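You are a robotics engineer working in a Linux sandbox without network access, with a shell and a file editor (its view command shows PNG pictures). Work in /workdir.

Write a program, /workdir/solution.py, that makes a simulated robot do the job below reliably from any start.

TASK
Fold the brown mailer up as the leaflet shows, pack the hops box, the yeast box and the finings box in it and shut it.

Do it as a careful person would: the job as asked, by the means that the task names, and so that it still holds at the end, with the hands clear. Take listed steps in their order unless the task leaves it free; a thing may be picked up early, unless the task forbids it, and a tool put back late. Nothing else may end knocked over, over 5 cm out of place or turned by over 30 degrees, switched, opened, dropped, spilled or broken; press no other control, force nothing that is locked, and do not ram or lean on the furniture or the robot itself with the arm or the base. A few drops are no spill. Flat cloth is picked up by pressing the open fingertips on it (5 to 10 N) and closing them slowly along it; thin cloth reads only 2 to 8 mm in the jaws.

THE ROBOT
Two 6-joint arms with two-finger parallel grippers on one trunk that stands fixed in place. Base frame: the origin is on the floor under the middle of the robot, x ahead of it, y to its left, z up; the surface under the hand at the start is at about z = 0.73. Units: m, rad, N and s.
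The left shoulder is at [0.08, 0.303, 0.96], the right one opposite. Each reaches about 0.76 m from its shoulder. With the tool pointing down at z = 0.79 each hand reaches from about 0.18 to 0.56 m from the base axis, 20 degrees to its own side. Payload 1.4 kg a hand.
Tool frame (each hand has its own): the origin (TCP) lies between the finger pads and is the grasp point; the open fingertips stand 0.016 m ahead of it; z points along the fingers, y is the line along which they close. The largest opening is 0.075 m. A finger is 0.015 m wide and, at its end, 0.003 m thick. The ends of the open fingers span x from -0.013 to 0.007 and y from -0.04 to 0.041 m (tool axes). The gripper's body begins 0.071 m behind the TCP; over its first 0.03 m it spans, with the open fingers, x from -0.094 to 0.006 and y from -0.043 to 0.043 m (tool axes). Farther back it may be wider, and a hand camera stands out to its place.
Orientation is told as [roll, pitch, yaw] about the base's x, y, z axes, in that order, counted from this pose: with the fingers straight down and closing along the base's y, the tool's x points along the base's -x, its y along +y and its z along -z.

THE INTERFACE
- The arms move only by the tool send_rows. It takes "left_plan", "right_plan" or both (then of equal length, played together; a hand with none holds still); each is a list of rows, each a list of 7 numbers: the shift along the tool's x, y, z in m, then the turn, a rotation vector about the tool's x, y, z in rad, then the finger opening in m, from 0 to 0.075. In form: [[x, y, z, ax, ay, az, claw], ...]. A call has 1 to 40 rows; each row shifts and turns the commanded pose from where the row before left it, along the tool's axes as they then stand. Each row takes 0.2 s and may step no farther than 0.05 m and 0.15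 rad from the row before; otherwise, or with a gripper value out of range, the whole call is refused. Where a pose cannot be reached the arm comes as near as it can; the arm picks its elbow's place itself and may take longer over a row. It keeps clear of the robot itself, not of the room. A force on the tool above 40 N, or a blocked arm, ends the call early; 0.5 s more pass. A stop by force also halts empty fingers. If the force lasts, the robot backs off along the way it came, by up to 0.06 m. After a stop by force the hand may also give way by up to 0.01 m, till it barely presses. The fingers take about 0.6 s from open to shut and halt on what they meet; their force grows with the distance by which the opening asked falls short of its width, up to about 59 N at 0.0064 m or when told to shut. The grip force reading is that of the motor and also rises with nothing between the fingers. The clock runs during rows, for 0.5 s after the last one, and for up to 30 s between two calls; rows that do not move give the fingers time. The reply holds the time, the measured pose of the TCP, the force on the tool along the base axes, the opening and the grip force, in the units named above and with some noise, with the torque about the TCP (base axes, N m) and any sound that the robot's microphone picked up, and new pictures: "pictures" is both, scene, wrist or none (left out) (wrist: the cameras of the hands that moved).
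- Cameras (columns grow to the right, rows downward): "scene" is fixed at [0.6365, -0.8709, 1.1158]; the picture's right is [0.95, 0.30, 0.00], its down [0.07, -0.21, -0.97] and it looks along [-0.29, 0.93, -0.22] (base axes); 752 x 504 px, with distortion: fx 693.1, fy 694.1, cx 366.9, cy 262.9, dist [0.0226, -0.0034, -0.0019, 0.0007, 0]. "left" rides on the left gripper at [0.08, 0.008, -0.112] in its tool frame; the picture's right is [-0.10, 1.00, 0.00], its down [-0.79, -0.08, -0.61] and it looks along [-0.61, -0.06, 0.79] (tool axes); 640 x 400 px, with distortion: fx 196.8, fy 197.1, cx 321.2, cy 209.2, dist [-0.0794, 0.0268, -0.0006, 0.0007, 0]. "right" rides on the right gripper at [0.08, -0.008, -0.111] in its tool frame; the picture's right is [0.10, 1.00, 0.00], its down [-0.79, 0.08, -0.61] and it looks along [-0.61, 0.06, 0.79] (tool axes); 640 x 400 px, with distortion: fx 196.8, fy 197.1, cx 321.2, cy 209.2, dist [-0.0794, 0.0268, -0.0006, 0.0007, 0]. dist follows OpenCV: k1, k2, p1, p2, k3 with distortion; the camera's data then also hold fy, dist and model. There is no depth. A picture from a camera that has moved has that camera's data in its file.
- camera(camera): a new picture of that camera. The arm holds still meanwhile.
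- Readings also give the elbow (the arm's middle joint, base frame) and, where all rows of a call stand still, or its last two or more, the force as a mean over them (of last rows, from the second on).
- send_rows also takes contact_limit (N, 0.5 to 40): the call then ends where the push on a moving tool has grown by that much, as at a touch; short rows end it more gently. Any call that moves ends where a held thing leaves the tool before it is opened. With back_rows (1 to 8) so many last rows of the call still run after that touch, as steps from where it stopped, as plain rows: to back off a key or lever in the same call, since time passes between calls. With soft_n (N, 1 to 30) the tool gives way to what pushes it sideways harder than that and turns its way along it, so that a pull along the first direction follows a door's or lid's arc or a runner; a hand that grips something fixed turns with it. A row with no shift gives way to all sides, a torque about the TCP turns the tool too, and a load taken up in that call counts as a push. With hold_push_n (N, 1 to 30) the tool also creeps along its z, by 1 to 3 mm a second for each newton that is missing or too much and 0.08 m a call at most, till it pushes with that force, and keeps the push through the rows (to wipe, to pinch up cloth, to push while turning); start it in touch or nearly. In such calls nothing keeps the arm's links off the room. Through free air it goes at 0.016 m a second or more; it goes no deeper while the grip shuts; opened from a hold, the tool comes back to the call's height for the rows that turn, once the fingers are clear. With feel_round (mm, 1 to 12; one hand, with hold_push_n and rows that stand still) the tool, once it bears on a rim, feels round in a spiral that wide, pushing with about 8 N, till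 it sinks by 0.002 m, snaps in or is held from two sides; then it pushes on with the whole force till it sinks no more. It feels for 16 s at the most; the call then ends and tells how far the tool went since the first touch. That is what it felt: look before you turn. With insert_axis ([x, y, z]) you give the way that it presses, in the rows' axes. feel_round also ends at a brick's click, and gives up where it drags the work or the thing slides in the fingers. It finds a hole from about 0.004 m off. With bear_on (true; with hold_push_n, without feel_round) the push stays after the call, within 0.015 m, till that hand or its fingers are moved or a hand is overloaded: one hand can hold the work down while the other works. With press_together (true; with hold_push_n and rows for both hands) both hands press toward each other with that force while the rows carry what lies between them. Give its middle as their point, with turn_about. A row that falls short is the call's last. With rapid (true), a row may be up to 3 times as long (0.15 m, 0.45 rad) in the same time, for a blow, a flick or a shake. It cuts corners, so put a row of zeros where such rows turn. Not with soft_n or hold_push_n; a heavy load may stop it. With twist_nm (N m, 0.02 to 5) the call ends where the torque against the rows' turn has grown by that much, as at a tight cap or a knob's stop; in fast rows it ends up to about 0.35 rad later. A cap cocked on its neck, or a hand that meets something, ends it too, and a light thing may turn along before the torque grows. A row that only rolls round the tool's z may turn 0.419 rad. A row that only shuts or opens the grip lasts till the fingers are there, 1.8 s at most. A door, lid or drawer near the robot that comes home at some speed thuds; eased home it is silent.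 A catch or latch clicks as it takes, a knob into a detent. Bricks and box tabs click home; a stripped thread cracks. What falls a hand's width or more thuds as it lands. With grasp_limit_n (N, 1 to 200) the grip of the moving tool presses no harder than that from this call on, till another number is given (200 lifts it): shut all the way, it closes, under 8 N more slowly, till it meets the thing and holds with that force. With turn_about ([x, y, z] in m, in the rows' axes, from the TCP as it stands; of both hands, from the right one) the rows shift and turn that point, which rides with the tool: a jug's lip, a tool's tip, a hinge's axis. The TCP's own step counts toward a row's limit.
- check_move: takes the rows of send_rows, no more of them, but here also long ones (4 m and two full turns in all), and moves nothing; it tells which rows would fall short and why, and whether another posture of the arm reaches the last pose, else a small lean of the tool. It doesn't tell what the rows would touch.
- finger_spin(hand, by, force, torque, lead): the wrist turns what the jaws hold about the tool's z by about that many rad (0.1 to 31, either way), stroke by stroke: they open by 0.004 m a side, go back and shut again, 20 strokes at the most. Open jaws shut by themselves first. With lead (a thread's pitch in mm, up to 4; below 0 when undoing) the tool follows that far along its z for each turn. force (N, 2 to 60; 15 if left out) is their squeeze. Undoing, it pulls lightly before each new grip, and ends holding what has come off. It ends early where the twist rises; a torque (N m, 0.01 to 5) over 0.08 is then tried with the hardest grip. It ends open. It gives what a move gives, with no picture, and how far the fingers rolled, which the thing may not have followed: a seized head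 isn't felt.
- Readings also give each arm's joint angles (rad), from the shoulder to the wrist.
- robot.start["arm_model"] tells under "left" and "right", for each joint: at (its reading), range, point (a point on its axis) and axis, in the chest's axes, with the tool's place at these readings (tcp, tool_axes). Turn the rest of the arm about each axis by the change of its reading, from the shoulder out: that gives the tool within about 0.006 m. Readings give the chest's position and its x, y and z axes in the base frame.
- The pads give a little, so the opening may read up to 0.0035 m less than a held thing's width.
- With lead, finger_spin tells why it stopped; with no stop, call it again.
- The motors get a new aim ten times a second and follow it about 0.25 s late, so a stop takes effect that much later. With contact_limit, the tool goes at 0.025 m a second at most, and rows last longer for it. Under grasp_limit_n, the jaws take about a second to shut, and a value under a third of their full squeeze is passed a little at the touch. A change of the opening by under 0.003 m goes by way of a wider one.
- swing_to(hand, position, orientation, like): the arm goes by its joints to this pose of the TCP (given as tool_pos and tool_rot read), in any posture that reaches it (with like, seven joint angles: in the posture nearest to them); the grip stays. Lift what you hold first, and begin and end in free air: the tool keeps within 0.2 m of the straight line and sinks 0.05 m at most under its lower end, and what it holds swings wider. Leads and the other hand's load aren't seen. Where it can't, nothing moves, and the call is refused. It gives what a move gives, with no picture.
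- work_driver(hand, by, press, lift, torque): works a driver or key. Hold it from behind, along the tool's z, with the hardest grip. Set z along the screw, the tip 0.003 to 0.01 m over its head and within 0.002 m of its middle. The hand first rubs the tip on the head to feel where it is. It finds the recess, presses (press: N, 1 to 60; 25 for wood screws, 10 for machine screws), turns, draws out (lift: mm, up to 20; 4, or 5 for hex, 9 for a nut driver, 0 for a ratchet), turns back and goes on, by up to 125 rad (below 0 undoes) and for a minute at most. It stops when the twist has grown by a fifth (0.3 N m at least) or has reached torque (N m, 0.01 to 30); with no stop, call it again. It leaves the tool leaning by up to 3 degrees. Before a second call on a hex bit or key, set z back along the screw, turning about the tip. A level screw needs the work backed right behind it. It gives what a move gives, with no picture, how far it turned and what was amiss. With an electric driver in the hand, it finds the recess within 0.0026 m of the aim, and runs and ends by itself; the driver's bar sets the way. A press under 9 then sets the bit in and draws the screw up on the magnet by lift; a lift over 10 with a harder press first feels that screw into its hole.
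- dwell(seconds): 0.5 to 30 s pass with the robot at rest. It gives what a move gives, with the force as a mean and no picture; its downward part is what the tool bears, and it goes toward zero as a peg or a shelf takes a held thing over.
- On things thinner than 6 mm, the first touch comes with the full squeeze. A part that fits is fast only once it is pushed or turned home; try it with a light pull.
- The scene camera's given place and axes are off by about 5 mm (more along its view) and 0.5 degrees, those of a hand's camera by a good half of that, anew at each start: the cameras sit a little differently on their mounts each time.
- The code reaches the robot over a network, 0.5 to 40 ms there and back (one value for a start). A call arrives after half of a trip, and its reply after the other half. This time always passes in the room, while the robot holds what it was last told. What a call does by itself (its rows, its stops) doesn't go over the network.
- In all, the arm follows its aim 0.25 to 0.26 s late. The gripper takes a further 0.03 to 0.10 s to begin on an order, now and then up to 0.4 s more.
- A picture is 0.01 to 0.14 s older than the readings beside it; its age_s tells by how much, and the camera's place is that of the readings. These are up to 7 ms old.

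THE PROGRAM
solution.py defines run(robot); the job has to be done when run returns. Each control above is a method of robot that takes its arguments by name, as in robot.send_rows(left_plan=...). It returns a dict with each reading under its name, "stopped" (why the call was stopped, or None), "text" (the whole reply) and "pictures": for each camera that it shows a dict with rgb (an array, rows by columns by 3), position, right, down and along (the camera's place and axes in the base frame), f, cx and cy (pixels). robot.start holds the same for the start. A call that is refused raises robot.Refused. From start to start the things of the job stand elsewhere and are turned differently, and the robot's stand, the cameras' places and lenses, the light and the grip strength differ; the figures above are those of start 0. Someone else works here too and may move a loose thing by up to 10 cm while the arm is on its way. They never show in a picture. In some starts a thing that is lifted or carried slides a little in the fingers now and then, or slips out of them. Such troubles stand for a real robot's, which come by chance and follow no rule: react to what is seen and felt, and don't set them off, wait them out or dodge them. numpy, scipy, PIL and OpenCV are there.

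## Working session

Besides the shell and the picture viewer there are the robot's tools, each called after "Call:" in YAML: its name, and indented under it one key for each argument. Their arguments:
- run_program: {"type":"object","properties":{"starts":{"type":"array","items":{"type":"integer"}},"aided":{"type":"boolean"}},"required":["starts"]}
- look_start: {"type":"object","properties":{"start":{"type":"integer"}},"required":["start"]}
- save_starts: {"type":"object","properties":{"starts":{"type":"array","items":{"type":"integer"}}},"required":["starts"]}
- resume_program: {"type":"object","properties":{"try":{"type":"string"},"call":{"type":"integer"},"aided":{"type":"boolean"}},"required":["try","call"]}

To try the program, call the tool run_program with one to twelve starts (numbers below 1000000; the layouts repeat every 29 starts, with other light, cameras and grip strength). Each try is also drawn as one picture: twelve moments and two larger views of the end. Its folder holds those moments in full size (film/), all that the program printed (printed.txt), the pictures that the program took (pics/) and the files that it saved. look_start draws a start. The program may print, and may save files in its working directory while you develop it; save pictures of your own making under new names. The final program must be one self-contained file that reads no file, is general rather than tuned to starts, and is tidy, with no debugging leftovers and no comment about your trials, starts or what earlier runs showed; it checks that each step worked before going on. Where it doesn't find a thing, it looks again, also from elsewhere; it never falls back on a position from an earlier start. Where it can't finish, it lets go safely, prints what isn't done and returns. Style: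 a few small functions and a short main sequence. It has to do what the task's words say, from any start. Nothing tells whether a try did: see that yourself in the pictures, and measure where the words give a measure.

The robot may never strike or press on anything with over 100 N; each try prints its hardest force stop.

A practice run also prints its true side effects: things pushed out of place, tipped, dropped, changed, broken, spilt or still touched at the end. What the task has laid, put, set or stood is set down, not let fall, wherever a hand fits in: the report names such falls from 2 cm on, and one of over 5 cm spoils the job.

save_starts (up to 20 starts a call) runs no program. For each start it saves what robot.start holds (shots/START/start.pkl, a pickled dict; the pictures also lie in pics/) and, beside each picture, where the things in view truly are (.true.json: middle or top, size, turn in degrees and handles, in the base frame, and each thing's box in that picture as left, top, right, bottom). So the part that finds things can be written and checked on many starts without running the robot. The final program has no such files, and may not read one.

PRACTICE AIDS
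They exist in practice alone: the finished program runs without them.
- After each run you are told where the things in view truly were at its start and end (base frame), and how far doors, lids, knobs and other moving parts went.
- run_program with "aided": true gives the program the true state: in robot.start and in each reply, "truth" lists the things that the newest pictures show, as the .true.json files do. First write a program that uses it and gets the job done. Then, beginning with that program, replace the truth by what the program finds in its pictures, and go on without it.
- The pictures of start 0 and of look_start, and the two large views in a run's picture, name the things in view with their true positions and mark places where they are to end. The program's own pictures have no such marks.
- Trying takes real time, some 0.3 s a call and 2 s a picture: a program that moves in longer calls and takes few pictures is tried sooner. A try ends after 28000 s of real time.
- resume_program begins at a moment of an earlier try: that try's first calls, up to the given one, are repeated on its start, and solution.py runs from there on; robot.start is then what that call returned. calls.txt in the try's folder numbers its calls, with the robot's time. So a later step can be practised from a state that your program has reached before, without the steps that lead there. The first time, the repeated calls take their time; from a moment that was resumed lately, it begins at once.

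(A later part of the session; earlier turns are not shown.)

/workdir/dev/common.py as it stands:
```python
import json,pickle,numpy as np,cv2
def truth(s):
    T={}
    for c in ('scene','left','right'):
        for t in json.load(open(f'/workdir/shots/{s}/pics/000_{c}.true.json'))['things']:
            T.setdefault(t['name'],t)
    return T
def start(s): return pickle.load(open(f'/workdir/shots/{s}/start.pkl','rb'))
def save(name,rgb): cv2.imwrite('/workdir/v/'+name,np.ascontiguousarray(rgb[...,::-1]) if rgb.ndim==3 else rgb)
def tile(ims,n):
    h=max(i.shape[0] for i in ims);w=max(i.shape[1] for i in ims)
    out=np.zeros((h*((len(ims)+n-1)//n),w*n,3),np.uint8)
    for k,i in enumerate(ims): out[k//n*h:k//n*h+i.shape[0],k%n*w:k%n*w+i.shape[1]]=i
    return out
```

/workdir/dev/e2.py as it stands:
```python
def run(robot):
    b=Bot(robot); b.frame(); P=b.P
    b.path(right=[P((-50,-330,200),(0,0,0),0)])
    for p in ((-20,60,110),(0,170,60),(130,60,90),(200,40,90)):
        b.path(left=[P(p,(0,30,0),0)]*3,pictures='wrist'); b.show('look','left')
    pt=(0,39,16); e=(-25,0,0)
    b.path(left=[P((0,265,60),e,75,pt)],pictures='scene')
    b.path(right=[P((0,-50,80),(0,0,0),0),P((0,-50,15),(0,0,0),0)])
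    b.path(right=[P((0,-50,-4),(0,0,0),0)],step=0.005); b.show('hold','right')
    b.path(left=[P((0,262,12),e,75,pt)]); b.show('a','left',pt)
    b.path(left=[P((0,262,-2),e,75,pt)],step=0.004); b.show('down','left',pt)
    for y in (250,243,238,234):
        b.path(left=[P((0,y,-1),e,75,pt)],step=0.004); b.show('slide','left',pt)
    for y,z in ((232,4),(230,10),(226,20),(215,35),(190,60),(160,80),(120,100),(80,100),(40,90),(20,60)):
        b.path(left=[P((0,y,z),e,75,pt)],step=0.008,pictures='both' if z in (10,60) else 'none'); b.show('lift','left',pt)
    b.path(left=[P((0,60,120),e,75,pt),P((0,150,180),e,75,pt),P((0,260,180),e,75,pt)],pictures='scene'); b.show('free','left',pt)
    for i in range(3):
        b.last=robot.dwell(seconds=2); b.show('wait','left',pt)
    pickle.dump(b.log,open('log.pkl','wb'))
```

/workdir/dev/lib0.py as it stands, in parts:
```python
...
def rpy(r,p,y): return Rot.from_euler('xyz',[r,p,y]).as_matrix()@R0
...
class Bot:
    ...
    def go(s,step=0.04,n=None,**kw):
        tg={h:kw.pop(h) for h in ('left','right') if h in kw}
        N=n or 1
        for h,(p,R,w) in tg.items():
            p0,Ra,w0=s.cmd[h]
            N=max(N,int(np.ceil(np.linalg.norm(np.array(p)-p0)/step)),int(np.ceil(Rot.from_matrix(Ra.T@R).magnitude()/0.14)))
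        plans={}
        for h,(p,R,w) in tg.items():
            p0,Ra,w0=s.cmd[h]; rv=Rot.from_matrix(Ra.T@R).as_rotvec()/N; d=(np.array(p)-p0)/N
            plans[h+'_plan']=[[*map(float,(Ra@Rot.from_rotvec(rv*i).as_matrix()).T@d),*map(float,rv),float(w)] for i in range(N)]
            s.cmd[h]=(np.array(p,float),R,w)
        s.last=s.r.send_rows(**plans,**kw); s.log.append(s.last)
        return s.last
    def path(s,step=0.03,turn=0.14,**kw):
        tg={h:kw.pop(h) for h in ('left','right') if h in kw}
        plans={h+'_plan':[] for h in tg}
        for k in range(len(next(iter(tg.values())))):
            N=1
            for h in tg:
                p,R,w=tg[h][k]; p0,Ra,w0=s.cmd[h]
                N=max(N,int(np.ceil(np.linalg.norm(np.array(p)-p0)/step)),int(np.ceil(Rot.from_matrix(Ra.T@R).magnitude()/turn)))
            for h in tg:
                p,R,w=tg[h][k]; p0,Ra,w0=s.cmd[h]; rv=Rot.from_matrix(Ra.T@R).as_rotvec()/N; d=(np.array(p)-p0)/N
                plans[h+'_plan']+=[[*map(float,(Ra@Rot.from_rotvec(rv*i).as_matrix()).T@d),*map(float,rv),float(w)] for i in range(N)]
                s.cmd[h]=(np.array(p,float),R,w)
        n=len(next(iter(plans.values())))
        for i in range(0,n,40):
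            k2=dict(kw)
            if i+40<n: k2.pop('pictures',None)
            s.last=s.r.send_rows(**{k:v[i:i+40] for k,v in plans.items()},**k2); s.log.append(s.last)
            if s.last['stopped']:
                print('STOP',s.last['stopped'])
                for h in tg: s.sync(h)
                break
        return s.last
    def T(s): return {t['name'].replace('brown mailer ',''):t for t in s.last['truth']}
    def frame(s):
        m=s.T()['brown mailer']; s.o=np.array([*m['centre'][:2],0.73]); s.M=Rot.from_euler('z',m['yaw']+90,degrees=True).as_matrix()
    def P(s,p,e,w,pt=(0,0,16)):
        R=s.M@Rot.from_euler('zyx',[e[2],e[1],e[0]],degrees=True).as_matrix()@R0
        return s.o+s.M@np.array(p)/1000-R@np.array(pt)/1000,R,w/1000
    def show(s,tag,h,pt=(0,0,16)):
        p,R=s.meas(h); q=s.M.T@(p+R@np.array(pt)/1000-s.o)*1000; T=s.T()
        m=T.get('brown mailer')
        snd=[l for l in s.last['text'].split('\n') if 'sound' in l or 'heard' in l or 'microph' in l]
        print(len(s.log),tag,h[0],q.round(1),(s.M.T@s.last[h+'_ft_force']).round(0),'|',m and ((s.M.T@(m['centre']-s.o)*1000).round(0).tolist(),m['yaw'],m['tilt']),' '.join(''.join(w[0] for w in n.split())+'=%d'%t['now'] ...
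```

Call:
run_program:
  starts: [6]
  aided: true

```text
start 6: the program ran to its end; ended at 37 s after 28 calls; force stops 0; side effects: refill box is still touched; picture: runs/004_start6/film.png
truly, at the start (base frame, m): brown mailer middle [0.391, -0.047, 0.731], turned -92.0 degrees; hops box middle [0.602, 0.195, 0.738], turned -26.0 degrees; brown mailer inside top [0.395, -0.047, 0.733], turned -92.0 degrees; yeast box middle [0.543, -0.317, 0.738], turned -75.0 degrees; finings box middle [0.689, -0.358, 0.738], turned -34.0 degrees; brown mailer right inner wall middle [0.383, -0.255, 0.731], turned to 0.0 degrees (shut 90.0, open 0.0); brown mailer right wall top middle [0.385, -0.218, 0.731], turned to 0.0 degrees (shut 90.0, open 0.0); brown mailer right front ear middle [0.292, -0.166, 0.731], turned to -0.0 degrees (shut 90.0, open 0.0); brown mailer right outer wall middle [0.386, -0.18, 0.731], turned to 0.0 degrees (shut 90.0, open 0.0); brown mailer left front ear middle [0.301, 0.079, 0.731], turned to -0.0 degrees (shut 90.0, open 0.0); brown mailer right back ear middle [0.481, -0.173, 0.731], turned to 0.0 degrees (shut 90.0, open 0.0); brown mailer front wall middle [0.295, -0.043, 0.731], turned to 0.0 degrees (shut 90.0, open 0.0); brown mailer left outer wall middle [0.396, 0.086, 0.731], turned to 0.0 degrees (shut 90.0, open 0.0); brown mailer left wall top middle [0.398, 0.124, 0.731], turned to 0.0 degrees (shut 90.0, open 0.0); brown mailer left inner wall middle [0.399, 0.161, 0.731], turned to 0.0 degrees (shut 90.0, open 0.0); brown mailer back wall middle [0.487, -0.051, 0.731], turned to -0.0 degrees (shut 90.0, open 0.0)
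truly, at the end (base frame, m): brown mailer middle [0.391, -0.047, 0.731], turned -92.0 degrees; hops box middle [0.602, 0.195, 0.738], turned -26.0 degrees; brown mailer inside top [0.395, -0.047, 0.733], turned -92.0 degrees; yeast box middle [0.543, -0.317, 0.738], turned -75.0 degrees; finings box middle [0.689, -0.358, 0.738], turned -34.0 degrees; brown mailer right outer wall middle [0.386, -0.18, 0.731], turned to 0.0 degrees (shut 90.0, open 0.0); brown mailer front wall middle [0.295, -0.043, 0.731], turned to 0.0 degrees (shut 90.0, open 0.0); brown mailer back wall middle [0.487, -0.051, 0.731], turned to 0.0 degrees (shut 90.0, open 0.0); brown mailer right wall top middle [0.385, -0.218, 0.732], turned to -0.0 degrees (shut 90.0, open 0.0); brown mailer right back ear middle [0.481, -0.173, 0.731], turned to 0.0 degrees (shut 90.0, open 0.0); brown mailer right front ear middle [0.292, -0.166, 0.732], turned to 0.0 degrees (shut 90.0, open 0.0); brown mailer right inner wall middle [0.383, -0.255, 0.732], turned to -0.0 degrees (shut 90.0, open 0.0); brown mailer left outer wall middle [0.396, 0.086, 0.731], turned to 0.0 degrees (shut 90.0, open 0.0); brown mailer lid middle [0.581, -0.054, 0.732], turned to -0.0 degrees (shut 90.0, open 0.0); brown mailer right lid wing middle [0.578, -0.167, 0.731], turned to 0.0 degrees (shut 90.0, open 0.0); brown mailer left back ear middle [0.49, 0.072, 0.732], turned to 0.0 degrees (shut 90.0, open 0.0)
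truly, parts that move: brown mailer right inner wall turns from 90 (shut) to 0 (open) degrees: 0 at the start, 0 to 0 on the way, -0 at the end; brown mailer right wall top turns from 90 (shut) to 0 (open) degrees: 0 at the start, 0 to 0 on the way, -0 at the end; brown mailer right front ear turns from 90 (shut) to 0 (open) degrees: -0 at the start, -0 to -0 on the way, 0 at the end; brown mailer right outer wall turns from 90 (shut) to 0 (open) degrees: 0 at the start, 0 to 0 on the way, 0 at the end; brown mailer left front ear turns from 90 (shut) to 0 (open) degrees: -0 at the start, -0 to -0 on the way, -0 at the end; brown mailer right back ear turns from 90 (shut) to 0 (open) degrees: 0 at the start, 0 to 0 on the way, 0 at the end; brown mailer front wall turns from 90 (shut) to 0 (open) degrees: 0 at the start, 0 to 0 on the way, 0 at the end; brown mailer left outer wall turns from 90 (shut) to 0 (open) degrees: 0 at the start, 0 to 0 on the way, 0 at the end
2 look l [-69.1  87.9 176.4] [-8.  4. -0.] | ([0.0, 0.0, 1.0], -92.0, 0) 
3 look l [-44.  196.2 131.6] [ 6. -2.  0.] | ([0.0, 0.0, 1.0], -92.0, 0) 
4 look l [ -4.5 166.4 147.1] [-8.  3. -1.] | ([0.0, 0.0, 1.0], -92.0, 0) 
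5 look l [ -7.5 167.4 148.7] [ 4. -1.  0.] | ([0.0, 0.0, 1.0], -92.0, 0) 
8 hold r [ -2.  -49.3   2.1] [-4. -2. 11.] | ([0.0, 0.0, 1.0], -92.0, 0) 
9 a l [-196.4  387.2   54.9] [-1.  1.  1.] | ([0.0, 0.0, 1.0], -92.0, 0) 
10 down l [-194.7  388.3   53.3] [-1.  1.  2.] | ([0.0, 0.0, 1.0], -92.0, 0) 
11 slide l [-194.7  388.2   53.2] [-1.  1.  2.] | ([0.0, 0.0, 1.0], -92.0, 0) 
12 slide l [-194.7  388.2   53.2] [-1.  1.  2.] | ([0.0, 0.0, 1.0], -92.0, 0) 
13 slide l [-194.8  388.2   53.2] [-1.  0.  3.] | ([0.0, 0.0, 1.0], -92.0, 0) 
14 slide l [-194.8  388.1   53.2] [-1.  0.  2.] | ([0.0, 0.0, 1.0], -92.0, 0) 
15 lift l [-193.   387.3   57. ] [ 1.  2. -3.] | ([0.0, 0.0, 1.0], -92.0, 0) 
16 lift l [-194.9  385.2   61.5] [ 0.  2. -2.] | ([0.0, 0.0, 1.0], -92.0, 0) 
17 lift l [-197.5  381.7   72. ] [-0.  2. -3.] | ([0.0, 0.0, 1.0], -92.0, 0) 
18 lift l [-200.5  370.7   86.9] [-1.  1. -3.] | ([0.0, 0.0, 1.0], -92.0, 0) 
19 lift l [-201.9  370.2   87.5] [-0.  1. -4.] | ([0.0, 0.0, 1.0], -92.0, 0) 
20 lift l [-201.9  370.2   87.5] [-0.  1. -3.] | ([0.0, 0.0, 1.0], -92.0, 0) 
21 lift l [-201.8  370.2   87.5] [ 0.  0. -3.] | ([0.0, 0.0, 1.0], -92.0, 0) 
22 lift l [-201.7  370.3   87.6] [-1.  1. -3.] | ([0.0, 0.0, 1.0], -92.0, 0) 
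23 lift l [-201.7  370.3   87.6] [-0.  1. -4.] | ([0.0, 0.0, 1.0], -92.0, 0) 
24 lift l [-202.2  367.4   86.2] [-1.  1.  2.] | ([0.0, 0.0, 1.0], -92.0, 0) 
25 free l [-231.1  560.9  198.6] [-0. -4. -2.] | ([0.0, 0.0, 1.0], -92.0, 0) 
25 wait l [-230.9  560.9  199.3] [-1. -5. -2.] | ([0.0, 0.0, 1.0], -92.0, 0) 
25 wait l [-230.9  561.   199.4] [-1. -3. -2.] | ([0.0, 0.0, 1.0], -92.0, 0) 
25 wait l [-230.9  561.1  199.4] [-0. -3. -1.] | ([0.0, 0.0, 1.0], -92.0, 0)
```

```bash
cd /workdir/dev && python3 -c "
from common import *
L=pickle.load(open('../runs/004_start6/log.pkl','rb'))
for i in (1,3,8): print([l for l in L[i]['text'].split('\n')[8:]],L[i]['stopped'])
S=start(3)
for h in ('left','right'):
  m=S['arm_model'][h];P=np.array(m['point']);A=np.array(m['axis']);q=m['at'];R=np.array(m['tool_axes']).T
  print(np.linalg.norm(P[3]-P[1]),np.linalg.norm(P[4]-P[3]),R.T@(m['tcp']-P[6]),R.T@(m['tcp']-P[5]),R.T@(m['tcp']-P[4]))
  f=P[4]-P[3];u=P[3]-P[1]
  au=np.arctan2(np.hypot(*u[:2]),u[2]);af=np.arctan2(np.hypot(*f[:2]),f[2]); rad=np.r_[f[:2]/np.hypot(*f[:2]),0]; at=np.arctan2(R[:,2]@rad,R[2,2])%(2*np.pi)
  print(au-q[1],af-au-q[3],at-af-q[4])
"
cat > kin.py <<'E'
LO=np.array([-2.583,-1.536,0.035,-1.536,0.035,-2.059]); HI=np.array([3.019,2.059,3.054,1.536,3.107,2.059])
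def ik(h,p,R):
    sg=1 if h=='left' else -1
    W=np.asarray(p)-R@[0.044,0,0.1668]-[0.06,0.3*sg,0.96]
    az=np.arctan2(W[1],W[0]); rad=np.array([np.cos(az),np.sin(az),0]); lat=np.array([-rad[1],rad[0],0]); up=np.array([0,0,1.])
    z=R[:,2]; side=np.arcsin(np.clip(z@lat,-1,1)); at=np.arctan2(z@rad,z[2])%(2*np.pi)
    r=W@rad-0.02-0.0741*np.sin(at); hh=W[2]-0.0741*np.cos(at)
    a,b=0.264,0.2522; d=np.hypot(r,hh)
    if d>a+b: return np.full(6,np.nan)
    e=np.arccos(np.clip((d*d-a*a-b*b)/(2*a*b),-1,1)); au=np.arctan2(r,hh)-np.arctan2(b*np.sin(e),a+b*np.cos(e))
    x0=rad*np.cos(at)-up*np.sin(at); roll=np.arctan2(np.cross(x0,R[:,0])@z,x0@R[:,0])
    return np.array([-sg*az,au,e+0.2402,at-au-e-0.2402,np.pi/2+sg*side,-sg*roll])
def margin(h,p,R):
    q=ik(h,p,R)
    if np.isnan(q[0]): return -1
    return min((q-LO).min(),(HI-q).min(),q[2]-0.45)
E
cat lib0.py kin.py > /tmp/t.py; cat >> /tmp/t.py <<'E'
for f in ('003_start8','004_start6'):
  L=pickle.load(open(f'/workdir/runs/{f}/log.pkl','rb'))
  for r in L[::5]:
    for h in ('left','right'):
        q=np.array(r[h+'_joint angles'])[[0,1,3,4,5,6]]
        print(h,(ik(h,r[h+'_tool_pos'],rpy(*r[h+'_tool_rot']))-q).round(3),q)
E
python3 /tmp/t.py
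```

```text
['left_elbow: [0.2238, 0.1811, 1.151]', 'left hand out of reach, approached as far as the arm can: row 4 (row 4: joint 4 at its end (1 is at the shoulder); short by 0.005 m and 0.017 rad)', 'right_tool_pos: [0.33, -0.3757, 0.9456]', 'right_tool_rot: [-0.002, -0.011, -0.046]', 'right_ft_force: [-4.9, 1.1, -2.1]', 'right_ft_torque: [-0.04, -0.06, -0.03]', 'right_gripper_width: 0.0', 'right_finger_force: 38.6', 'right_joint angles: [-0.243, 0.194, 0.0, 1.749, 1.189, 1.571, -0.197]', 'right_elbow: [0.1289, -0.3169, 1.219]', "left joints allow a turn about the tool's z of: [0.175, -1.396]", 'chest position: [-0.0001, -0.0003, 0.9602]', 'chest axes: [[1.0, 0.0, 0.0], [0.0, 1.0, 0.0], [0.0, 0.0, 1.0]]'] None
['left_elbow: [0.2659, 0.2121, 1.1281]', 'left hand out of reach, approached as far as the arm can: row 2 (row 2: joint 4 at its end (1 is at the shoulder); short by 0.011 m and 0.0 rad)', 'right_tool_pos: [0.3301, -0.3758, 0.9457]', 'right_tool_rot: [-0.002, -0.011, -0.046]', 'right_ft_force: [-4.3, 1.3, -0.9]', 'right_ft_torque: [-0.06, -0.02, -0.05]', 'right_gripper_width: 0.0', 'right_finger_force: 38.0', 'right_joint angles: [-0.243, 0.194, 0.0, 1.747, 1.19, 1.571, -0.197]', 'right_elbow: [0.1289, -0.3169, 1.219]', "left joints allow a turn about the tool's z of: [2.443, -1.745]", 'chest position: [-0.0001, -0.0003, 0.9602]', 'chest axes: [[1.0, 0.0, 0.0], [0.0, 1.0, 0.0], [0.0, 0.0, 1.0]]'] None
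['left_elbow: [0.061, 0.3009, 1.2229]', "left hand out of reach, approached as far as the arm can: row 1 (row 1: the arm would meet the robot's body; short by 0.009 m and 0.0 rad)", 'right_tool_pos: [0.3873, -0.0962, 0.748]', 'right_tool_rot: [0.002, 0.005, -0.026]', 'right_ft_force: [-3.0, -1.4, 11.2]', 'right_ft_torque: [-0.03, -0.11, 0.05]', 'right_gripper_width: 0.0', 'right_finger_force: 37.8', 'right_joint angles: [0.497, 0.85, 0.0, 1.58, 0.716, 1.567, 0.524]', 'right_elbow: [0.2521, -0.1961, 1.134]', "left joints allow a turn about the tool's z of: [0.349, 0.0]", 'chest position: [-0.0002, -0.0003, 0.9602]', 'chest axes: [[1.0, 0.0, 0.0001], [0.0, 1.0, 0.0], [-0.0001, 0.0, 1.0]]'] None
0.26399761362557805 0.2522151859028318 [4.4017540e-02 3.8500000e-06 1.3102653e-01] [0.07122976 0.02863021 0.16630113] [ 0.04439406 -0.00036952  0.24032484]
0.00036286772022231517 -0.24082697873082393 0.24042680569472497
0.2640042423901555 0.25226020296511303 [4.399866e-02 4.283000e-05 1.309079e-01] [ 0.0830205  -0.00644291  0.16629106] [ 0.04399968 -0.00046111  0.24021143]
0.0002602269414814645 -0.24020591321802187 0.2400096929850899
left [-0.001 -0.002 -0.001  0.002  0.     0.001] [-0.442  0.325  1.758  1.073  1.574 -0.456]
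right [-0.    -0.001 -0.     0.001 -0.    -0.001] [-0.59   0.445  1.424  1.264  1.578 -0.579]
left [ 0.    -0.002  0.001  0.001  0.001 -0.   ] [0.391 0.929 1.056 0.543 1.801 0.342]
right [-0.    -0.002  0.001  0.    -0.    -0.001] [-0.59   0.445  1.424  1.264  1.578 -0.579]
left [ 0.001 -0.001 -0.001  0.002 -0.     0.001] [0.518 0.763 1.616 0.775 1.58  0.513]
right [-0.    -0.002  0.001  0.    -0.    -0.001] [-0.59   0.445  1.424  1.264  1.578 -0.579]
left [ 0.    -0.002  0.001  0.002 -0.001  0.   ] [0.52  0.824 1.63  0.691 1.58  0.515]
right [-0.    -0.002  0.001  0.    -0.    -0.001] [-0.59   0.445  1.424  1.264  1.578 -0.579]
left [-0.001 -0.002 -0.002  0.001  0.001 -0.001] [0.522 0.819 1.634 0.698 1.574 0.515]
right [-0.    -0.002  0.001  0.    -0.    -0.001] [-0.59   0.445  1.424  1.264  1.578 -0.579]
left [-0.    -0.002 -0.001  0.002  0.    -0.001] [0.733 0.229 1.461 1.443 1.56  0.724]
right [ 0.    -0.001 -0.002  0.001  0.001  0.   ] [-0.241  0.192  1.754  1.183  1.571 -0.185]
left [-0.002  0.001 -0.002  0.004 -0.001 -0.003] [-0.55  -0.14   2.644  0.679  1.091 -0.595]
right [ 0.    -0.001 -0.001  0.002 -0.     0.   ] [-0.243  0.194  1.747  1.19   1.571 -0.197]
left [-0.001 -0.003  0.     0.003  0.    -0.001] [-0.541 -0.068  2.67   0.592  1.075 -0.634]
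right [ 0.001 -0.001 -0.001  0.001 -0.     0.   ] [0.497 0.85  1.58  0.716 1.567 0.524]
left [-0.002 -0.    -0.001  0.002  0.    -0.002] [-0.527 -0.126  2.672  0.63   1.073 -0.62 ]
right [ 0.001 -0.001 -0.001  0.    -0.     0.   ] [0.497 0.85  1.58  0.717 1.567 0.524]
left [-0.002 -0.002 -0.001  0.002  0.001 -0.   ] [-0.469 -0.284  2.66   0.773  1.072 -0.553]
right [ 0.001 -0.    -0.003  0.003 -0.    -0.001] [0.497 0.85  1.58  0.717 1.566 0.525]
```

```bash
cd /workdir && python3 - <<'E'
s=open('dev/lib0.py').read()
s=s.replace("""                s.cmd[h]=(np.array(p,float),R,w)
        n=len""","""                s.cmd[h]=(np.array(p,float),R,w)
                if margin(h,p,R)<0.0: print('MARGIN',h,p,ik(h,p,R))
        n=len""")
s=s.replace("""            if s.last['stopped']:
                print('STOP',s.last['stopped'])""","""            if s.last['stopped'] or 'out of reach' in s.last['text']:
                print('STOP',s.last['stopped'],[l for l in s.last['text'].split('\\n') if 'reach' in l])""")
open('dev/lib0.py','w').write(s+open('dev/kin.py').read())
s=open('dev/e2.py').read()
s=s.replace("""((-20,60,110),(0,170,60),(130,60,90),(200,40,90)):
        b.path(left=[P(p,(0,30,0),0)]*3""","""((0,40,50),(30,170,40),(180,40,40),(250,60,40)):
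        b.path(left=[P(p,(0,12 if p[0]<100 else 0,0),0)]*3""")
open('dev/e2.py','w').write(s)
E
cat dev/lib0.py dev/e2.py > solution.py
```

```text
(no output)
```

Call:
run_program:
  starts: [6]
  aided: true

```text
start 6: the program ran to its end; ended at 41 s after 28 calls; force stops 0; side effects: refill box is still touched; picture: runs/005_start6/film.png
truly, at the start (base frame, m): brown mailer middle [0.391, -0.047, 0.731], turned -92.0 degrees; hops box middle [0.602, 0.195, 0.738], turned -26.0 degrees; brown mailer inside top [0.395, -0.047, 0.733], turned -92.0 degrees; yeast box middle [0.543, -0.317, 0.738], turned -75.0 degrees; finings box middle [0.689, -0.358, 0.738], turned -34.0 degrees; brown mailer right inner wall middle [0.383, -0.255, 0.731], turned to 0.0 degrees (shut 90.0, open 0.0); brown mailer right wall top middle [0.385, -0.218, 0.731], turned to 0.0 degrees (shut 90.0, open 0.0); brown mailer right front ear middle [0.292, -0.166, 0.731], turned to -0.0 degrees (shut 90.0, open 0.0); brown mailer right outer wall middle [0.386, -0.18, 0.731], turned to 0.0 degrees (shut 90.0, open 0.0); brown mailer left front ear middle [0.301, 0.079, 0.731], turned to -0.0 degrees (shut 90.0, open 0.0); brown mailer right back ear middle [0.481, -0.173, 0.731], turned to 0.0 degrees (shut 90.0, open 0.0); brown mailer front wall middle [0.295, -0.043, 0.731], turned to 0.0 degrees (shut 90.0, open 0.0); brown mailer left outer wall middle [0.396, 0.086, 0.731], turned to 0.0 degrees (shut 90.0, open 0.0); brown mailer left wall top middle [0.398, 0.124, 0.731], turned to 0.0 degrees (shut 90.0, open 0.0); brown mailer left inner wall middle [0.399, 0.161, 0.731], turned to 0.0 degrees (shut 90.0, open 0.0); brown mailer back wall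 middle [0.487, -0.051, 0.731], turned to -0.0 degrees (shut 90.0, open 0.0)
truly, at the end (base frame, m): brown mailer middle [0.391, -0.047, 0.731], turned -92.0 degrees; hops box middle [0.602, 0.195, 0.738], turned -26.0 degrees; brown mailer inside top [0.395, -0.047, 0.733], turned -92.0 degrees; yeast box middle [0.543, -0.317, 0.738], turned -75.0 degrees; finings box middle [0.689, -0.358, 0.738], turned -34.0 degrees; brown mailer right outer wall middle [0.386, -0.18, 0.731], turned to 0.0 degrees (shut 90.0, open 0.0); brown mailer front wall middle [0.295, -0.043, 0.731], turned to 0.0 degrees (shut 90.0, open 0.0); brown mailer back wall middle [0.487, -0.051, 0.731], turned to 0.0 degrees (shut 90.0, open 0.0); brown mailer right wall top middle [0.384, -0.218, 0.732], turned to -0.0 degrees (shut 90.0, open 0.0); brown mailer right back ear middle [0.481, -0.173, 0.731], turned to 0.0 degrees (shut 90.0, open 0.0); brown mailer right front ear middle [0.292, -0.166, 0.732], turned to 0.0 degrees (shut 90.0, open 0.0); brown mailer right inner wall middle [0.383, -0.255, 0.732], turned to -0.0 degrees (shut 90.0, open 0.0); brown mailer left outer wall middle [0.396, 0.086, 0.731], turned to -0.0 degrees (shut 90.0, open 0.0); brown mailer left front ear middle [0.301, 0.079, 0.732], turned to -0.0 degrees (shut 90.0, open 0.0); brown mailer left back ear middle [0.49, 0.072, 0.732], turned to 0.0 degrees (shut 90.0, open 0.0); brown mailer left wall top middle [0.398, 0.124, 0.732], turned to 0.7 degrees (shut 90.0, open 0.0)
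truly, parts that move: brown mailer right inner wall turns from 90 (shut) to 0 (open) degrees: 0 at the start, 0 to 0 on the way, -0 at the end; brown mailer right wall top turns from 90 (shut) to 0 (open) degrees: 0 at the start, 0 to 0 on the way, -0 at the end; brown mailer right front ear turns from 90 (shut) to 0 (open) degrees: -0 at the start, -0 to -0 on the way, 0 at the end; brown mailer right outer wall turns from 90 (shut) to 0 (open) degrees: 0 at the start, 0 to 0 on the way, 0 at the end; brown mailer left front ear turns from 90 (shut) to 0 (open) degrees: -0 at the start, -0 to -0 on the way, -0 at the end; brown mailer right back ear turns from 90 (shut) to 0 (open) degrees: 0 at the start, 0 to 0 on the way, 0 at the end; brown mailer front wall turns from 90 (shut) to 0 (open) degrees: 0 at the start, 0 to 0 on the way, 0 at the end; brown mailer left outer wall turns from 90 (shut) to 0 (open) degrees: 0 at the start, 0 to 1.7 on the way, -0 at the end
an nan nan nan nan nan]
MARGIN left [0.6429 0.0042 0.786 ] [nan nan nan nan nan nan]
MARGIN left [0.6429 0.0042 0.786 ] [nan nan nan nan nan nan]
STOP None ['left hand out of reach, approached as far as the arm can: row 1 (row 1: joint 4 at its end (1 is at the shoulder); short by 0.026 m and 0.017 rad)']
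5 look l [ 72.8 133.1  39.8] [-2.  2.  1.] | ([0.0, 0.0, 1.0], -92.0, 0) 
8 hold r [ -2.1 -49.6   1.9] [-4. -2. 12.] | ([0.0, 0.0, 1.0], -92.0, 0) 
9 a l [ -6.7 265.   16.3] [-0.  1.  3.] | ([0.0, 0.0, 1.0], -92.0, 0) 
10 down l [ -3.9 265.2   1.2] [ 1. -0.  2.] | ([0.0, 0.0, 1.0], -92.0, 0) 
11 slide l [ -4.2 262.9   0.6] [0. 6. 6.] | ([0.0, 0.0, 1.0], -92.0, 0) 
12 slide l [ -4.6 262.3   0.6] [4. 8. 9.] | ([0.0, 0.0, 1.0], -92.0, 0) 
13 slide l [ -2.9 243.1   1.9] [-1.  1.  2.] | ([0.0, 0.0, 1.0], -92.0, 0) 
14 slide l [ -3.7 239.9   1.2] [-2.  2.  2.] | ([0.0, 0.0, 1.0], -92.0, 0) 
15 lift l [ -3.6 239.7   1.8] [ 5.  3. -4.] | ([0.0, 0.0, 1.0], -92.0, 0) 
16 lift l [ -3.5 239.6   6.4] [ 1.  3. -4.] | ([0.0, 0.0, 1.0], -92.0, 0) liw=0 lwt=0 low=1
17 lift l [ -3.4 238.2  16.9] [ 1.  4. -4.] | ([0.0, 0.0, 1.0], -92.0, 0) liw=2 lwt=2 low=1
18 lift l [ -1.6 218.8  33.4] [ 0.  0. -3.] | ([0.0, 0.0, 1.0], -92.0, 0) liw=0 lwt=0
19 lift l [ -1.3 192.   57.9] [-1.  1. -3.] | ([0.0, 0.0, 1.0], -92.0, 0) lwt=0 liw=0
20 lift l [ -1.9 160.5  78. ] [ 0. -0. -3.] | ([0.0, 0.0, 1.0], -92.0, 0) lwt=0 liw=0
21 lift l [ -0.2 118.8 101.5] [-6.  3. -0.] | ([0.0, 0.0, 1.0], -92.0, 0) lwt=0
22 lift l [ -0.2  79.7 101.1] [-6.  5.  0.] | ([0.0, 0.0, 1.0], -92.0, 0) lwt=0
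STOP None ['left hand out of reach, approached as far as the arm can: row 2 (row 2: the arm would meet the other arm; short by 0.007 m and 0.0 rad)']
23 lift l [-0.3 75.7 99.9] [-8.  4. -1.] | ([0.0, 0.0, 1.0], -92.0, 0) lwt=0
STOP None ['left hand out of reach, approached as far as the arm can: row 1 (row 1: the arm would meet the other arm; short by 0.008 m and 0.0 rad)']
24 lift l [-0.3 75.7 99.9] [-7.  3.  0.] | ([0.0, 0.0, 1.0], -92.0, 0) lwt=0
STOP None ['left hand out of reach, approached as far as the arm can: row 1 (row 1: the arm would meet the other arm; short by 0.024 m and 0.0 rad)']
25 free l [ -0.1  75.6 100.3] [-6.  4. -0.] | ([0.0, 0.0, 1.0], -92.0, 0) lwt=0
25 wait l [  0.   75.5 100.4] [-6.  3. -1.] | ([0.0, 0.0, 1.0], -92.0, 0) lwt=0
25 wait l [ -0.2  75.3 100.6] [-3.  2.  0.] | ([0.0, 0.0, 1.0], -92.0, 0) lwt=0
25 wait l [ -0.3  75.2 100.6] [-2.  2.  0.] | ([0.0, 0.0, 1.0], -92.0, 0) lwt=0
```

```bash
cd /workdir/dev && python3 -c "
from common import *
L=pickle.load(open('../runs/005_start6/log.pkl','rb'))
ims=[r['pictures']['scene']['rgb'][100:500,100:740] for r in L if 'scene' in r['pictures']]
im2=[r['pictures']['left']['rgb'] for r in L if 'left' in r['pictures']]
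save('a.png',tile([ims[1],im2[4],im2[0],im2[1]],2))
"
```

```text
(no output)
```

View /workdir/v/a.png

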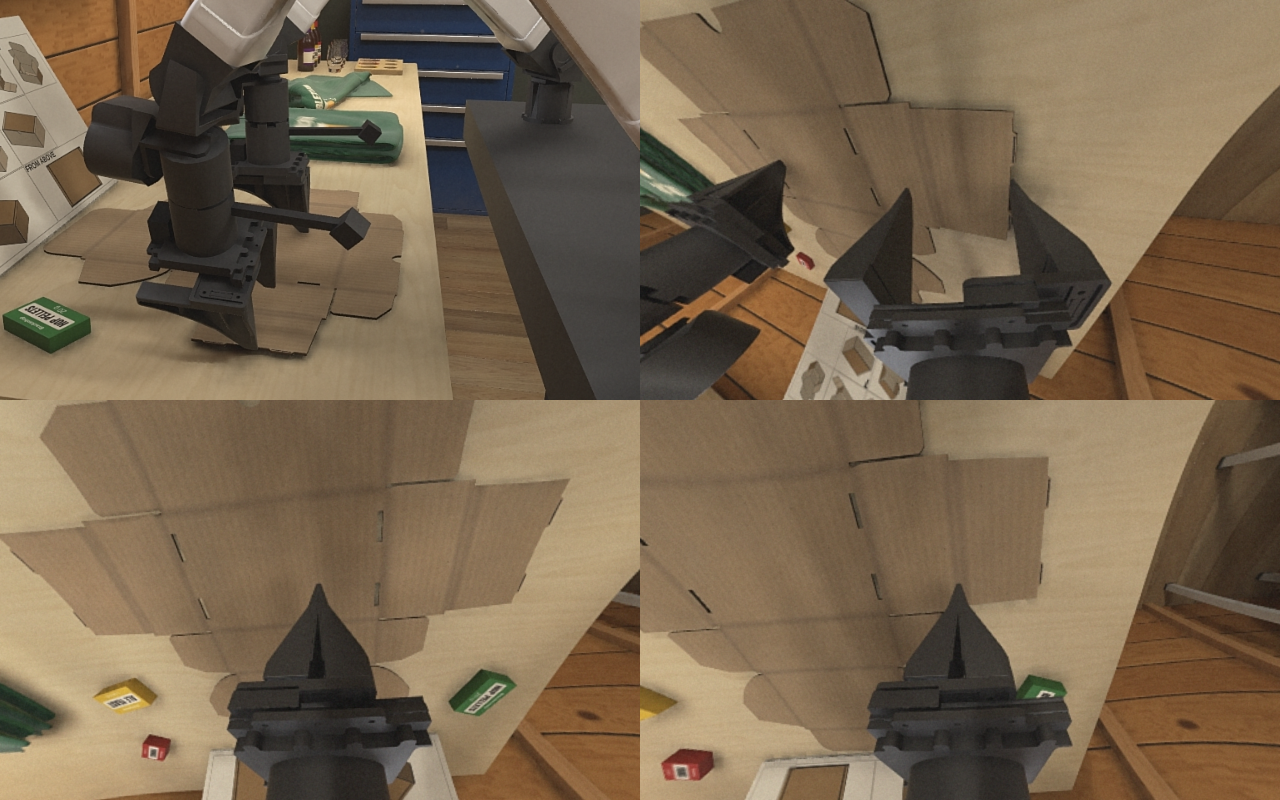

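```bash
cd /workdir && cat > dev/e3.py <<'E'
def run(robot):
    b=Bot(robot); b.frame(); P=b.P
    pt=(0,-39,16); e=(0,-25,-90); v=40
    b.path(right=[P((0,-150,40),(0,0,0),0)],left=[P((-145,v,60),e,75,pt)])
    b.path(right=[P((0,-150,12),(0,0,0),0)],left=[P((-140,v,12),e,75,pt)],pictures='wrist')
    b.path(right=[P((0,-150,-6),(0,0,0),0)],left=[P((-138,v,-1),e,75,pt)],step=0.005); b.show('down','left',pt)
    b.path(left=[P((-116,v,0),e,75,pt)],step=0.005); b.show('slide','left',pt)
    b.path(left=[P((-112,v,10),e,75,pt)],step=0.005); b.show('lift','left',pt)
    b.path(left=[P((-108,v,20),e,75,pt)],step=0.005); b.show('lift','left',pt)
    def arc(a,r=50): 
        a=np.radians(a); return P((-61.5-r*np.cos(a),v,r*np.sin(a)),e,75,pt)
    b.path(left=[arc(35)],step=0.005,pictures='wrist'); b.show('lift','left',pt)
    cur=35
    for top in (50,70,90,110,130,150,170):
        b.path(left=[arc(a) for a in np.linspace(cur,top,int((top-cur)/12)+2)[1:]]); b.show('fold %d'%top,'left',pt)
        cur=max(10,top-100)
        b.path(left=[arc(a) for a in np.linspace(top,cur,int((top-cur)/15)+2)[1:]]); b.show('back','left',pt)
    for i in range(3):
        b.last=robot.dwell(seconds=4); b.show('wait','left',pt)
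    pickle.dump(b.log,open('log.pkl','wb'))
E
cat dev/lib0.py dev/e3.py > solution.py
```

```text
(no output)
```

Call:
run_program:
  starts: [6]
  aided: true

```text
start 6: the program ran to its end; ended at 51 s after 24 calls; force stops 0; side effects: refill box right side is still touched; picture: runs/006_start6/film.png
truly, at the start (base frame, m): brown mailer middle [0.391, -0.047, 0.731], turned -92.0 degrees; hops box middle [0.602, 0.195, 0.738], turned -26.0 degrees; brown mailer inside top [0.395, -0.047, 0.733], turned -92.0 degrees; yeast box middle [0.543, -0.317, 0.738], turned -75.0 degrees; finings box middle [0.689, -0.358, 0.738], turned -34.0 degrees; brown mailer right inner wall middle [0.383, -0.255, 0.731], turned to 0.0 degrees (shut 90.0, open 0.0); brown mailer right wall top middle [0.385, -0.218, 0.731], turned to 0.0 degrees (shut 90.0, open 0.0); brown mailer right front ear middle [0.292, -0.166, 0.731], turned to -0.0 degrees (shut 90.0, open 0.0); brown mailer right outer wall middle [0.386, -0.18, 0.731], turned to 0.0 degrees (shut 90.0, open 0.0); brown mailer left front ear middle [0.301, 0.079, 0.731], turned to -0.0 degrees (shut 90.0, open 0.0); brown mailer right back ear middle [0.481, -0.173, 0.731], turned to 0.0 degrees (shut 90.0, open 0.0); brown mailer front wall middle [0.295, -0.043, 0.731], turned to 0.0 degrees (shut 90.0, open 0.0); brown mailer left outer wall middle [0.396, 0.086, 0.731], turned to 0.0 degrees (shut 90.0, open 0.0); brown mailer left wall top middle [0.398, 0.124, 0.731], turned to 0.0 degrees (shut 90.0, open 0.0); brown mailer left inner wall middle [0.399, 0.161, 0.731], turned to 0.0 degrees (shut 90.0, open 0.0); brown mailer back wall middle [0.487, -0.051, 0.731], turned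 to -0.0 degrees (shut 90.0, open 0.0)
truly, at the end (base frame, m): brown mailer middle [0.396, -0.047, 0.731], turned -94.0 degrees; hops box middle [0.602, 0.195, 0.738], turned -26.0 degrees; brown mailer inside top [0.4, -0.047, 0.733], turned -94.0 degrees; yeast box middle [0.543, -0.317, 0.738], turned -75.0 degrees; finings box middle [0.689, -0.358, 0.738], turned -34.0 degrees; brown mailer right wall top middle [0.384, -0.217, 0.731], turned to 0.6 degrees (shut 90.0, open 0.0); brown mailer right outer wall middle [0.387, -0.179, 0.731], turned to -0.1 degrees (shut 90.0, open 0.0); brown mailer right inner wall middle [0.382, -0.254, 0.732], turned to -0.0 degrees (shut 90.0, open 0.0); brown mailer front wall middle [0.3, -0.04, 0.732], turned to -0.0 degrees (shut 90.0, open 0.0); brown mailer right back ear middle [0.482, -0.175, 0.732], turned to 0.0 degrees (shut 90.0, open 0.0); brown mailer right front ear middle [0.293, -0.163, 0.732], turned to 0.0 degrees (shut 90.0, open 0.0); brown mailer left front ear middle [0.31, 0.082, 0.732], turned to -0.0 degrees (shut 90.0, open 0.0); brown mailer left outer wall middle [0.405, 0.086, 0.732], turned to -0.0 degrees (shut 90.0, open 0.0); brown mailer left wall top middle [0.407, 0.124, 0.732], turned to -0.0 degrees (shut 90.0, open 0.0); brown mailer back wall middle [0.492, -0.053, 0.731], turned to 0.0 degrees (shut 90.0, open 0.0); brown mailer left back ear middle [0.499, 0.069, 0.732], turned to -0.0 degrees (shut 90.0, open 0.0)
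truly, parts that move: brown mailer right inner wall turns from 90 (shut) to 0 (open) degrees: 0 at the start, 0 to 0 on the way, -0 at the end; brown mailer right wall top turns from 90 (shut) to 0 (open) degrees: 0 at the start, 0 to 0.6 on the way, 0.6 at the end; brown mailer right front ear turns from 90 (shut) to 0 (open) degrees: -0 at the start, -0 to -0 on the way, 0 at the end; brown mailer right outer wall turns from 90 (shut) to 0 (open) degrees: 0 at the start, -0.1 to 0 on the way, -0.1 at the end; brown mailer left front ear turns from 90 (shut) to 0 (open) degrees: -0 at the start, -0 to -0 on the way, -0 at the end; brown mailer right back ear turns from 90 (shut) to 0 (open) degrees: 0 at the start, 0 to 0 on the way, 0 at the end; brown mailer front wall turns from 90 (shut) to 0 (open) degrees: 0 at the start, 0 to 0 on the way, -0 at the end; brown mailer left outer wall turns from 90 (shut) to 0 (open) degrees: 0 at the start, 0 to 0 on the way, -0 at the end
3 down l [-141.1   40.2    1.4] [-4.  5.  9.] | ([0.0, 0.0, 1.0], -92.0, 0) rwt=0
4 slide l [-139.2   41.1    0.9] [-15.   1.  18.] | ([0.0, 0.0, 1.0], -92.0, 0) rwt=0
5 lift l [-122.8   41.8    5.4] [-2.  1. -2.] | ([5.0, 0.0, 2.0], -94.0, 0) rwt=0 row=0
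6 lift l [-110.3   37.7   16.6] [-1. -0. -4.] | ([5.0, 0.0, 1.0], -94.0, 0) rwt=0 row=0
7 lift l [-103.9   38.    25.1] [ 0. -0. -4.] | ([5.0, 0.0, 1.0], -94.0, 0) rwt=0 row=0
8 fold 50 l [-94.4  38.3  35.4] [-0. -1. -4.] | ([5.0, 0.0, 1.0], -94.0, 0) rwt=0 row=0
9 back l [-112.6   41.5    9.5] [0. 0. 3.] | ([5.0, 0.0, 1.0], -94.0, 0) rwt=0 row=0
10 fold 70 l [-78.2  39.2  45.2] [-1.  1. -2.] | ([5.0, 0.0, 1.0], -94.0, 0) rwt=0 row=0
11 back l [-112.3   41.2    9.8] [0. 0. 3.] | ([5.0, 0.0, 1.0], -94.0, 0) rwt=0 row=0
12 fold 90 l [-59.9  38.6  51.1] [-4.  6.  1.] | ([5.0, 0.0, 1.0], -94.0, 0) rwt=0 row=0
13 back l [-113.3   41.2    9. ] [1. 0. 3.] | ([5.0, 0.0, 1.0], -94.0, 0) rwt=0 row=0
14 fold 110 l [-43.3  39.1  48.2] [-5.  6.  2.] | ([5.0, 0.0, 1.0], -94.0, 0) rwt=0 row=0
15 back l [-113.1   41.6    9.3] [1. 0. 3.] | ([5.0, 0.0, 1.0], -94.0, 0) rwt=0 row=0
16 fold 130 l [-29.4  41.1  39.5] [-4.  5.  1.] | ([5.0, 0.0, 1.0], -94.0, 0) rwt=0 row=0
17 back l [-106.9   41.    25.9] [0. 1. 4.] | ([5.0, 0.0, 1.0], -94.0, 0) rwt=0 row=0
18 fold 150 l [-19.6  42.5  26.6] [-5.  5.  1.] | ([5.0, 0.0, 1.0], -94.0, 0) rwt=0 row=0
19 back l [-96.2  42.6  36.3] [ 3. -4. -1.] | ([5.0, 0.0, 1.0], -94.0, 0) rwt=0 row=0
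20 fold 170 l [-13.7  42.6  10.7] [-4.  5.  2.] | ([5.0, 0.0, 1.0], -94.0, 0) rwt=0 row=0
21 back l [-79.9  41.6  44.4] [ 4. -6. -2.] | ([5.0, 0.0, 1.0], -94.0, 0) rwt=0 row=0
21 wait l [-80.4  41.6  45.1] [ 3. -3. -2.] | ([5.0, 0.0, 1.0], -94.0, 0) rwt=0 row=0
21 wait l [-80.5  41.6  45.3] [ 3. -2. -2.] | ([5.0, 0.0, 1.0], -94.0, 0) rwt=0 row=0
21 wait l [-80.5  41.5  45.5] [ 1. -3. -1.] | ([5.0, 0.0, 1.0], -94.0, 0) rwt=0 row=0
```

```bash
cd /workdir/dev && cat >> common.py <<'E'
from scipy.spatial.transform import Rotation as Rot
np.set_printoptions(precision=4,suppress=True,linewidth=200)
def camR(p): return np.array([p['right'],p['down'],p['along']]).T
def K(p): return np.array([[p['f'],0,p['cx']],[0,p['fy'],p['cy']],[0,0,1.]])
def proj(p,X,R=None,t=None):
    R=camR(p) if R is None else R; t=np.array(p['position']) if t is None else t
    c=(X-t)@R; z=np.maximum(c[...,2],1e-4); x=c[...,0]/z; y=c[...,1]/z; r=x*x+y*y; k1,k2,p1,p2,k3=p['dist']
    g=1+k1*r+k2*r*r
    return np.stack([p['f']*(x*g+2*p1*x*y+p2*(r+2*x*x))+p['cx'],p['fy']*(y*g+p1*(r+2*y*y)+2*p2*x*y)+p['cy']],-1)
def frame(T):
    m=T['brown mailer']; return np.array([*m['centre'][:2],0.73]),Rot.from_euler('z',m['yaw']+90,degrees=True).as_matrix()
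def ortho(p,o,M,sc=2,U=(-150,330),V=(-260,260),z=3,R=None,t=None):
    u=np.arange(U[1],U[0],-1/sc);v=np.arange(V[1],V[0],-1/sc); uu,vv=np.meshgrid(u,v,indexing='ij')
    X=o+np.stack([uu,vv,np.full_like(uu,z)],-1)@M.T/1000
    q=proj(p,X,R,t).astype(np.float32)
    return cv2.remap(p['rgb'],q[...,0],q[...,1],cv2.INTER_CUBIC)
E
cat > geo.py <<'E'
from common import *
from collections import defaultdict
D=defaultdict(list)
for s in range(29):
    T=truth(s);o,M=frame(T)
    for n,t in T.items():
        if 'pivot' in t:
            D[n].append(np.r_[(M.T@(t['pivot']-o))[:2],(M.T@(t['centre']-o))[:2],(M.T@(t.get('handles',[t['centre']])[0]-o))[:2]]*1000)
for n,v in D.items(): print(n[13:],len(v),np.mean(v,0).round(1))
ims=[]
for s in (10,2,4,6,11,1,8,9,13,15,19):
    T=truth(s);o,M=frame(T); ims.append(ortho(start(s)['pictures']['scene'],o,M))
ref=ims[0]
def feat(i):
    f=np.log(i.astype(np.float32)+5); return cv2.GaussianBlur(f[...,1]-cv2.GaussianBlur(f[...,1],(0,0),25),(0,0),3)
save('a.png',tile(ims[:2],2))
E
python3 geo.py
```

```text
right front ear 19 [ -96.5  -95.   -94.6 -122.6  -90.7 -144.4]
right outer wall 24 [  -0.   -98.3    0.  -133.     0.  -133. ]
right wall top 22 [   0.2 -167.3    0.1 -170.8    0.1 -170.8]
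front wall 19 [-61.4  -0.1 -95.8   0.1 -95.8   0.1]
right inner wall 21 [   0.  -174.     0.  -208.1    0.1 -234.4]
left lid wing 10 [189.   87.  190.9 113.  203.2 139. ]
right back ear 20 [  96.8  -95.    94.7 -122.4   90.8 -144.3]
left back ear 24 [ 96.8  94.9  94.7 122.6  90.7 144.5]
lid 6 [130.6  -0.1 190.3  -0.2 190.3  -0.2]
back wall 22 [61.4  0.1 96.2  0.1 96.2  0.1]
tuck flap 3 [250.1   0.5 281.2   0.9 304.1   0.6]
left outer wall 28 [ -0.1  98.3  -0.  133.   -0.  133. ]
left wall top 27 [ -0.1 167.2  -0.  170.9  -0.  170.9]
left inner wall 24 [  0.2 174.3   0.  208.2   0.1 234.4]
left front ear 28 [-96.7  95.  -94.7 122.6 -90.7 144.5]
right lid wing 7 [ 188.8  -86.5  191.2 -112.5  203.5 -138.7]
```

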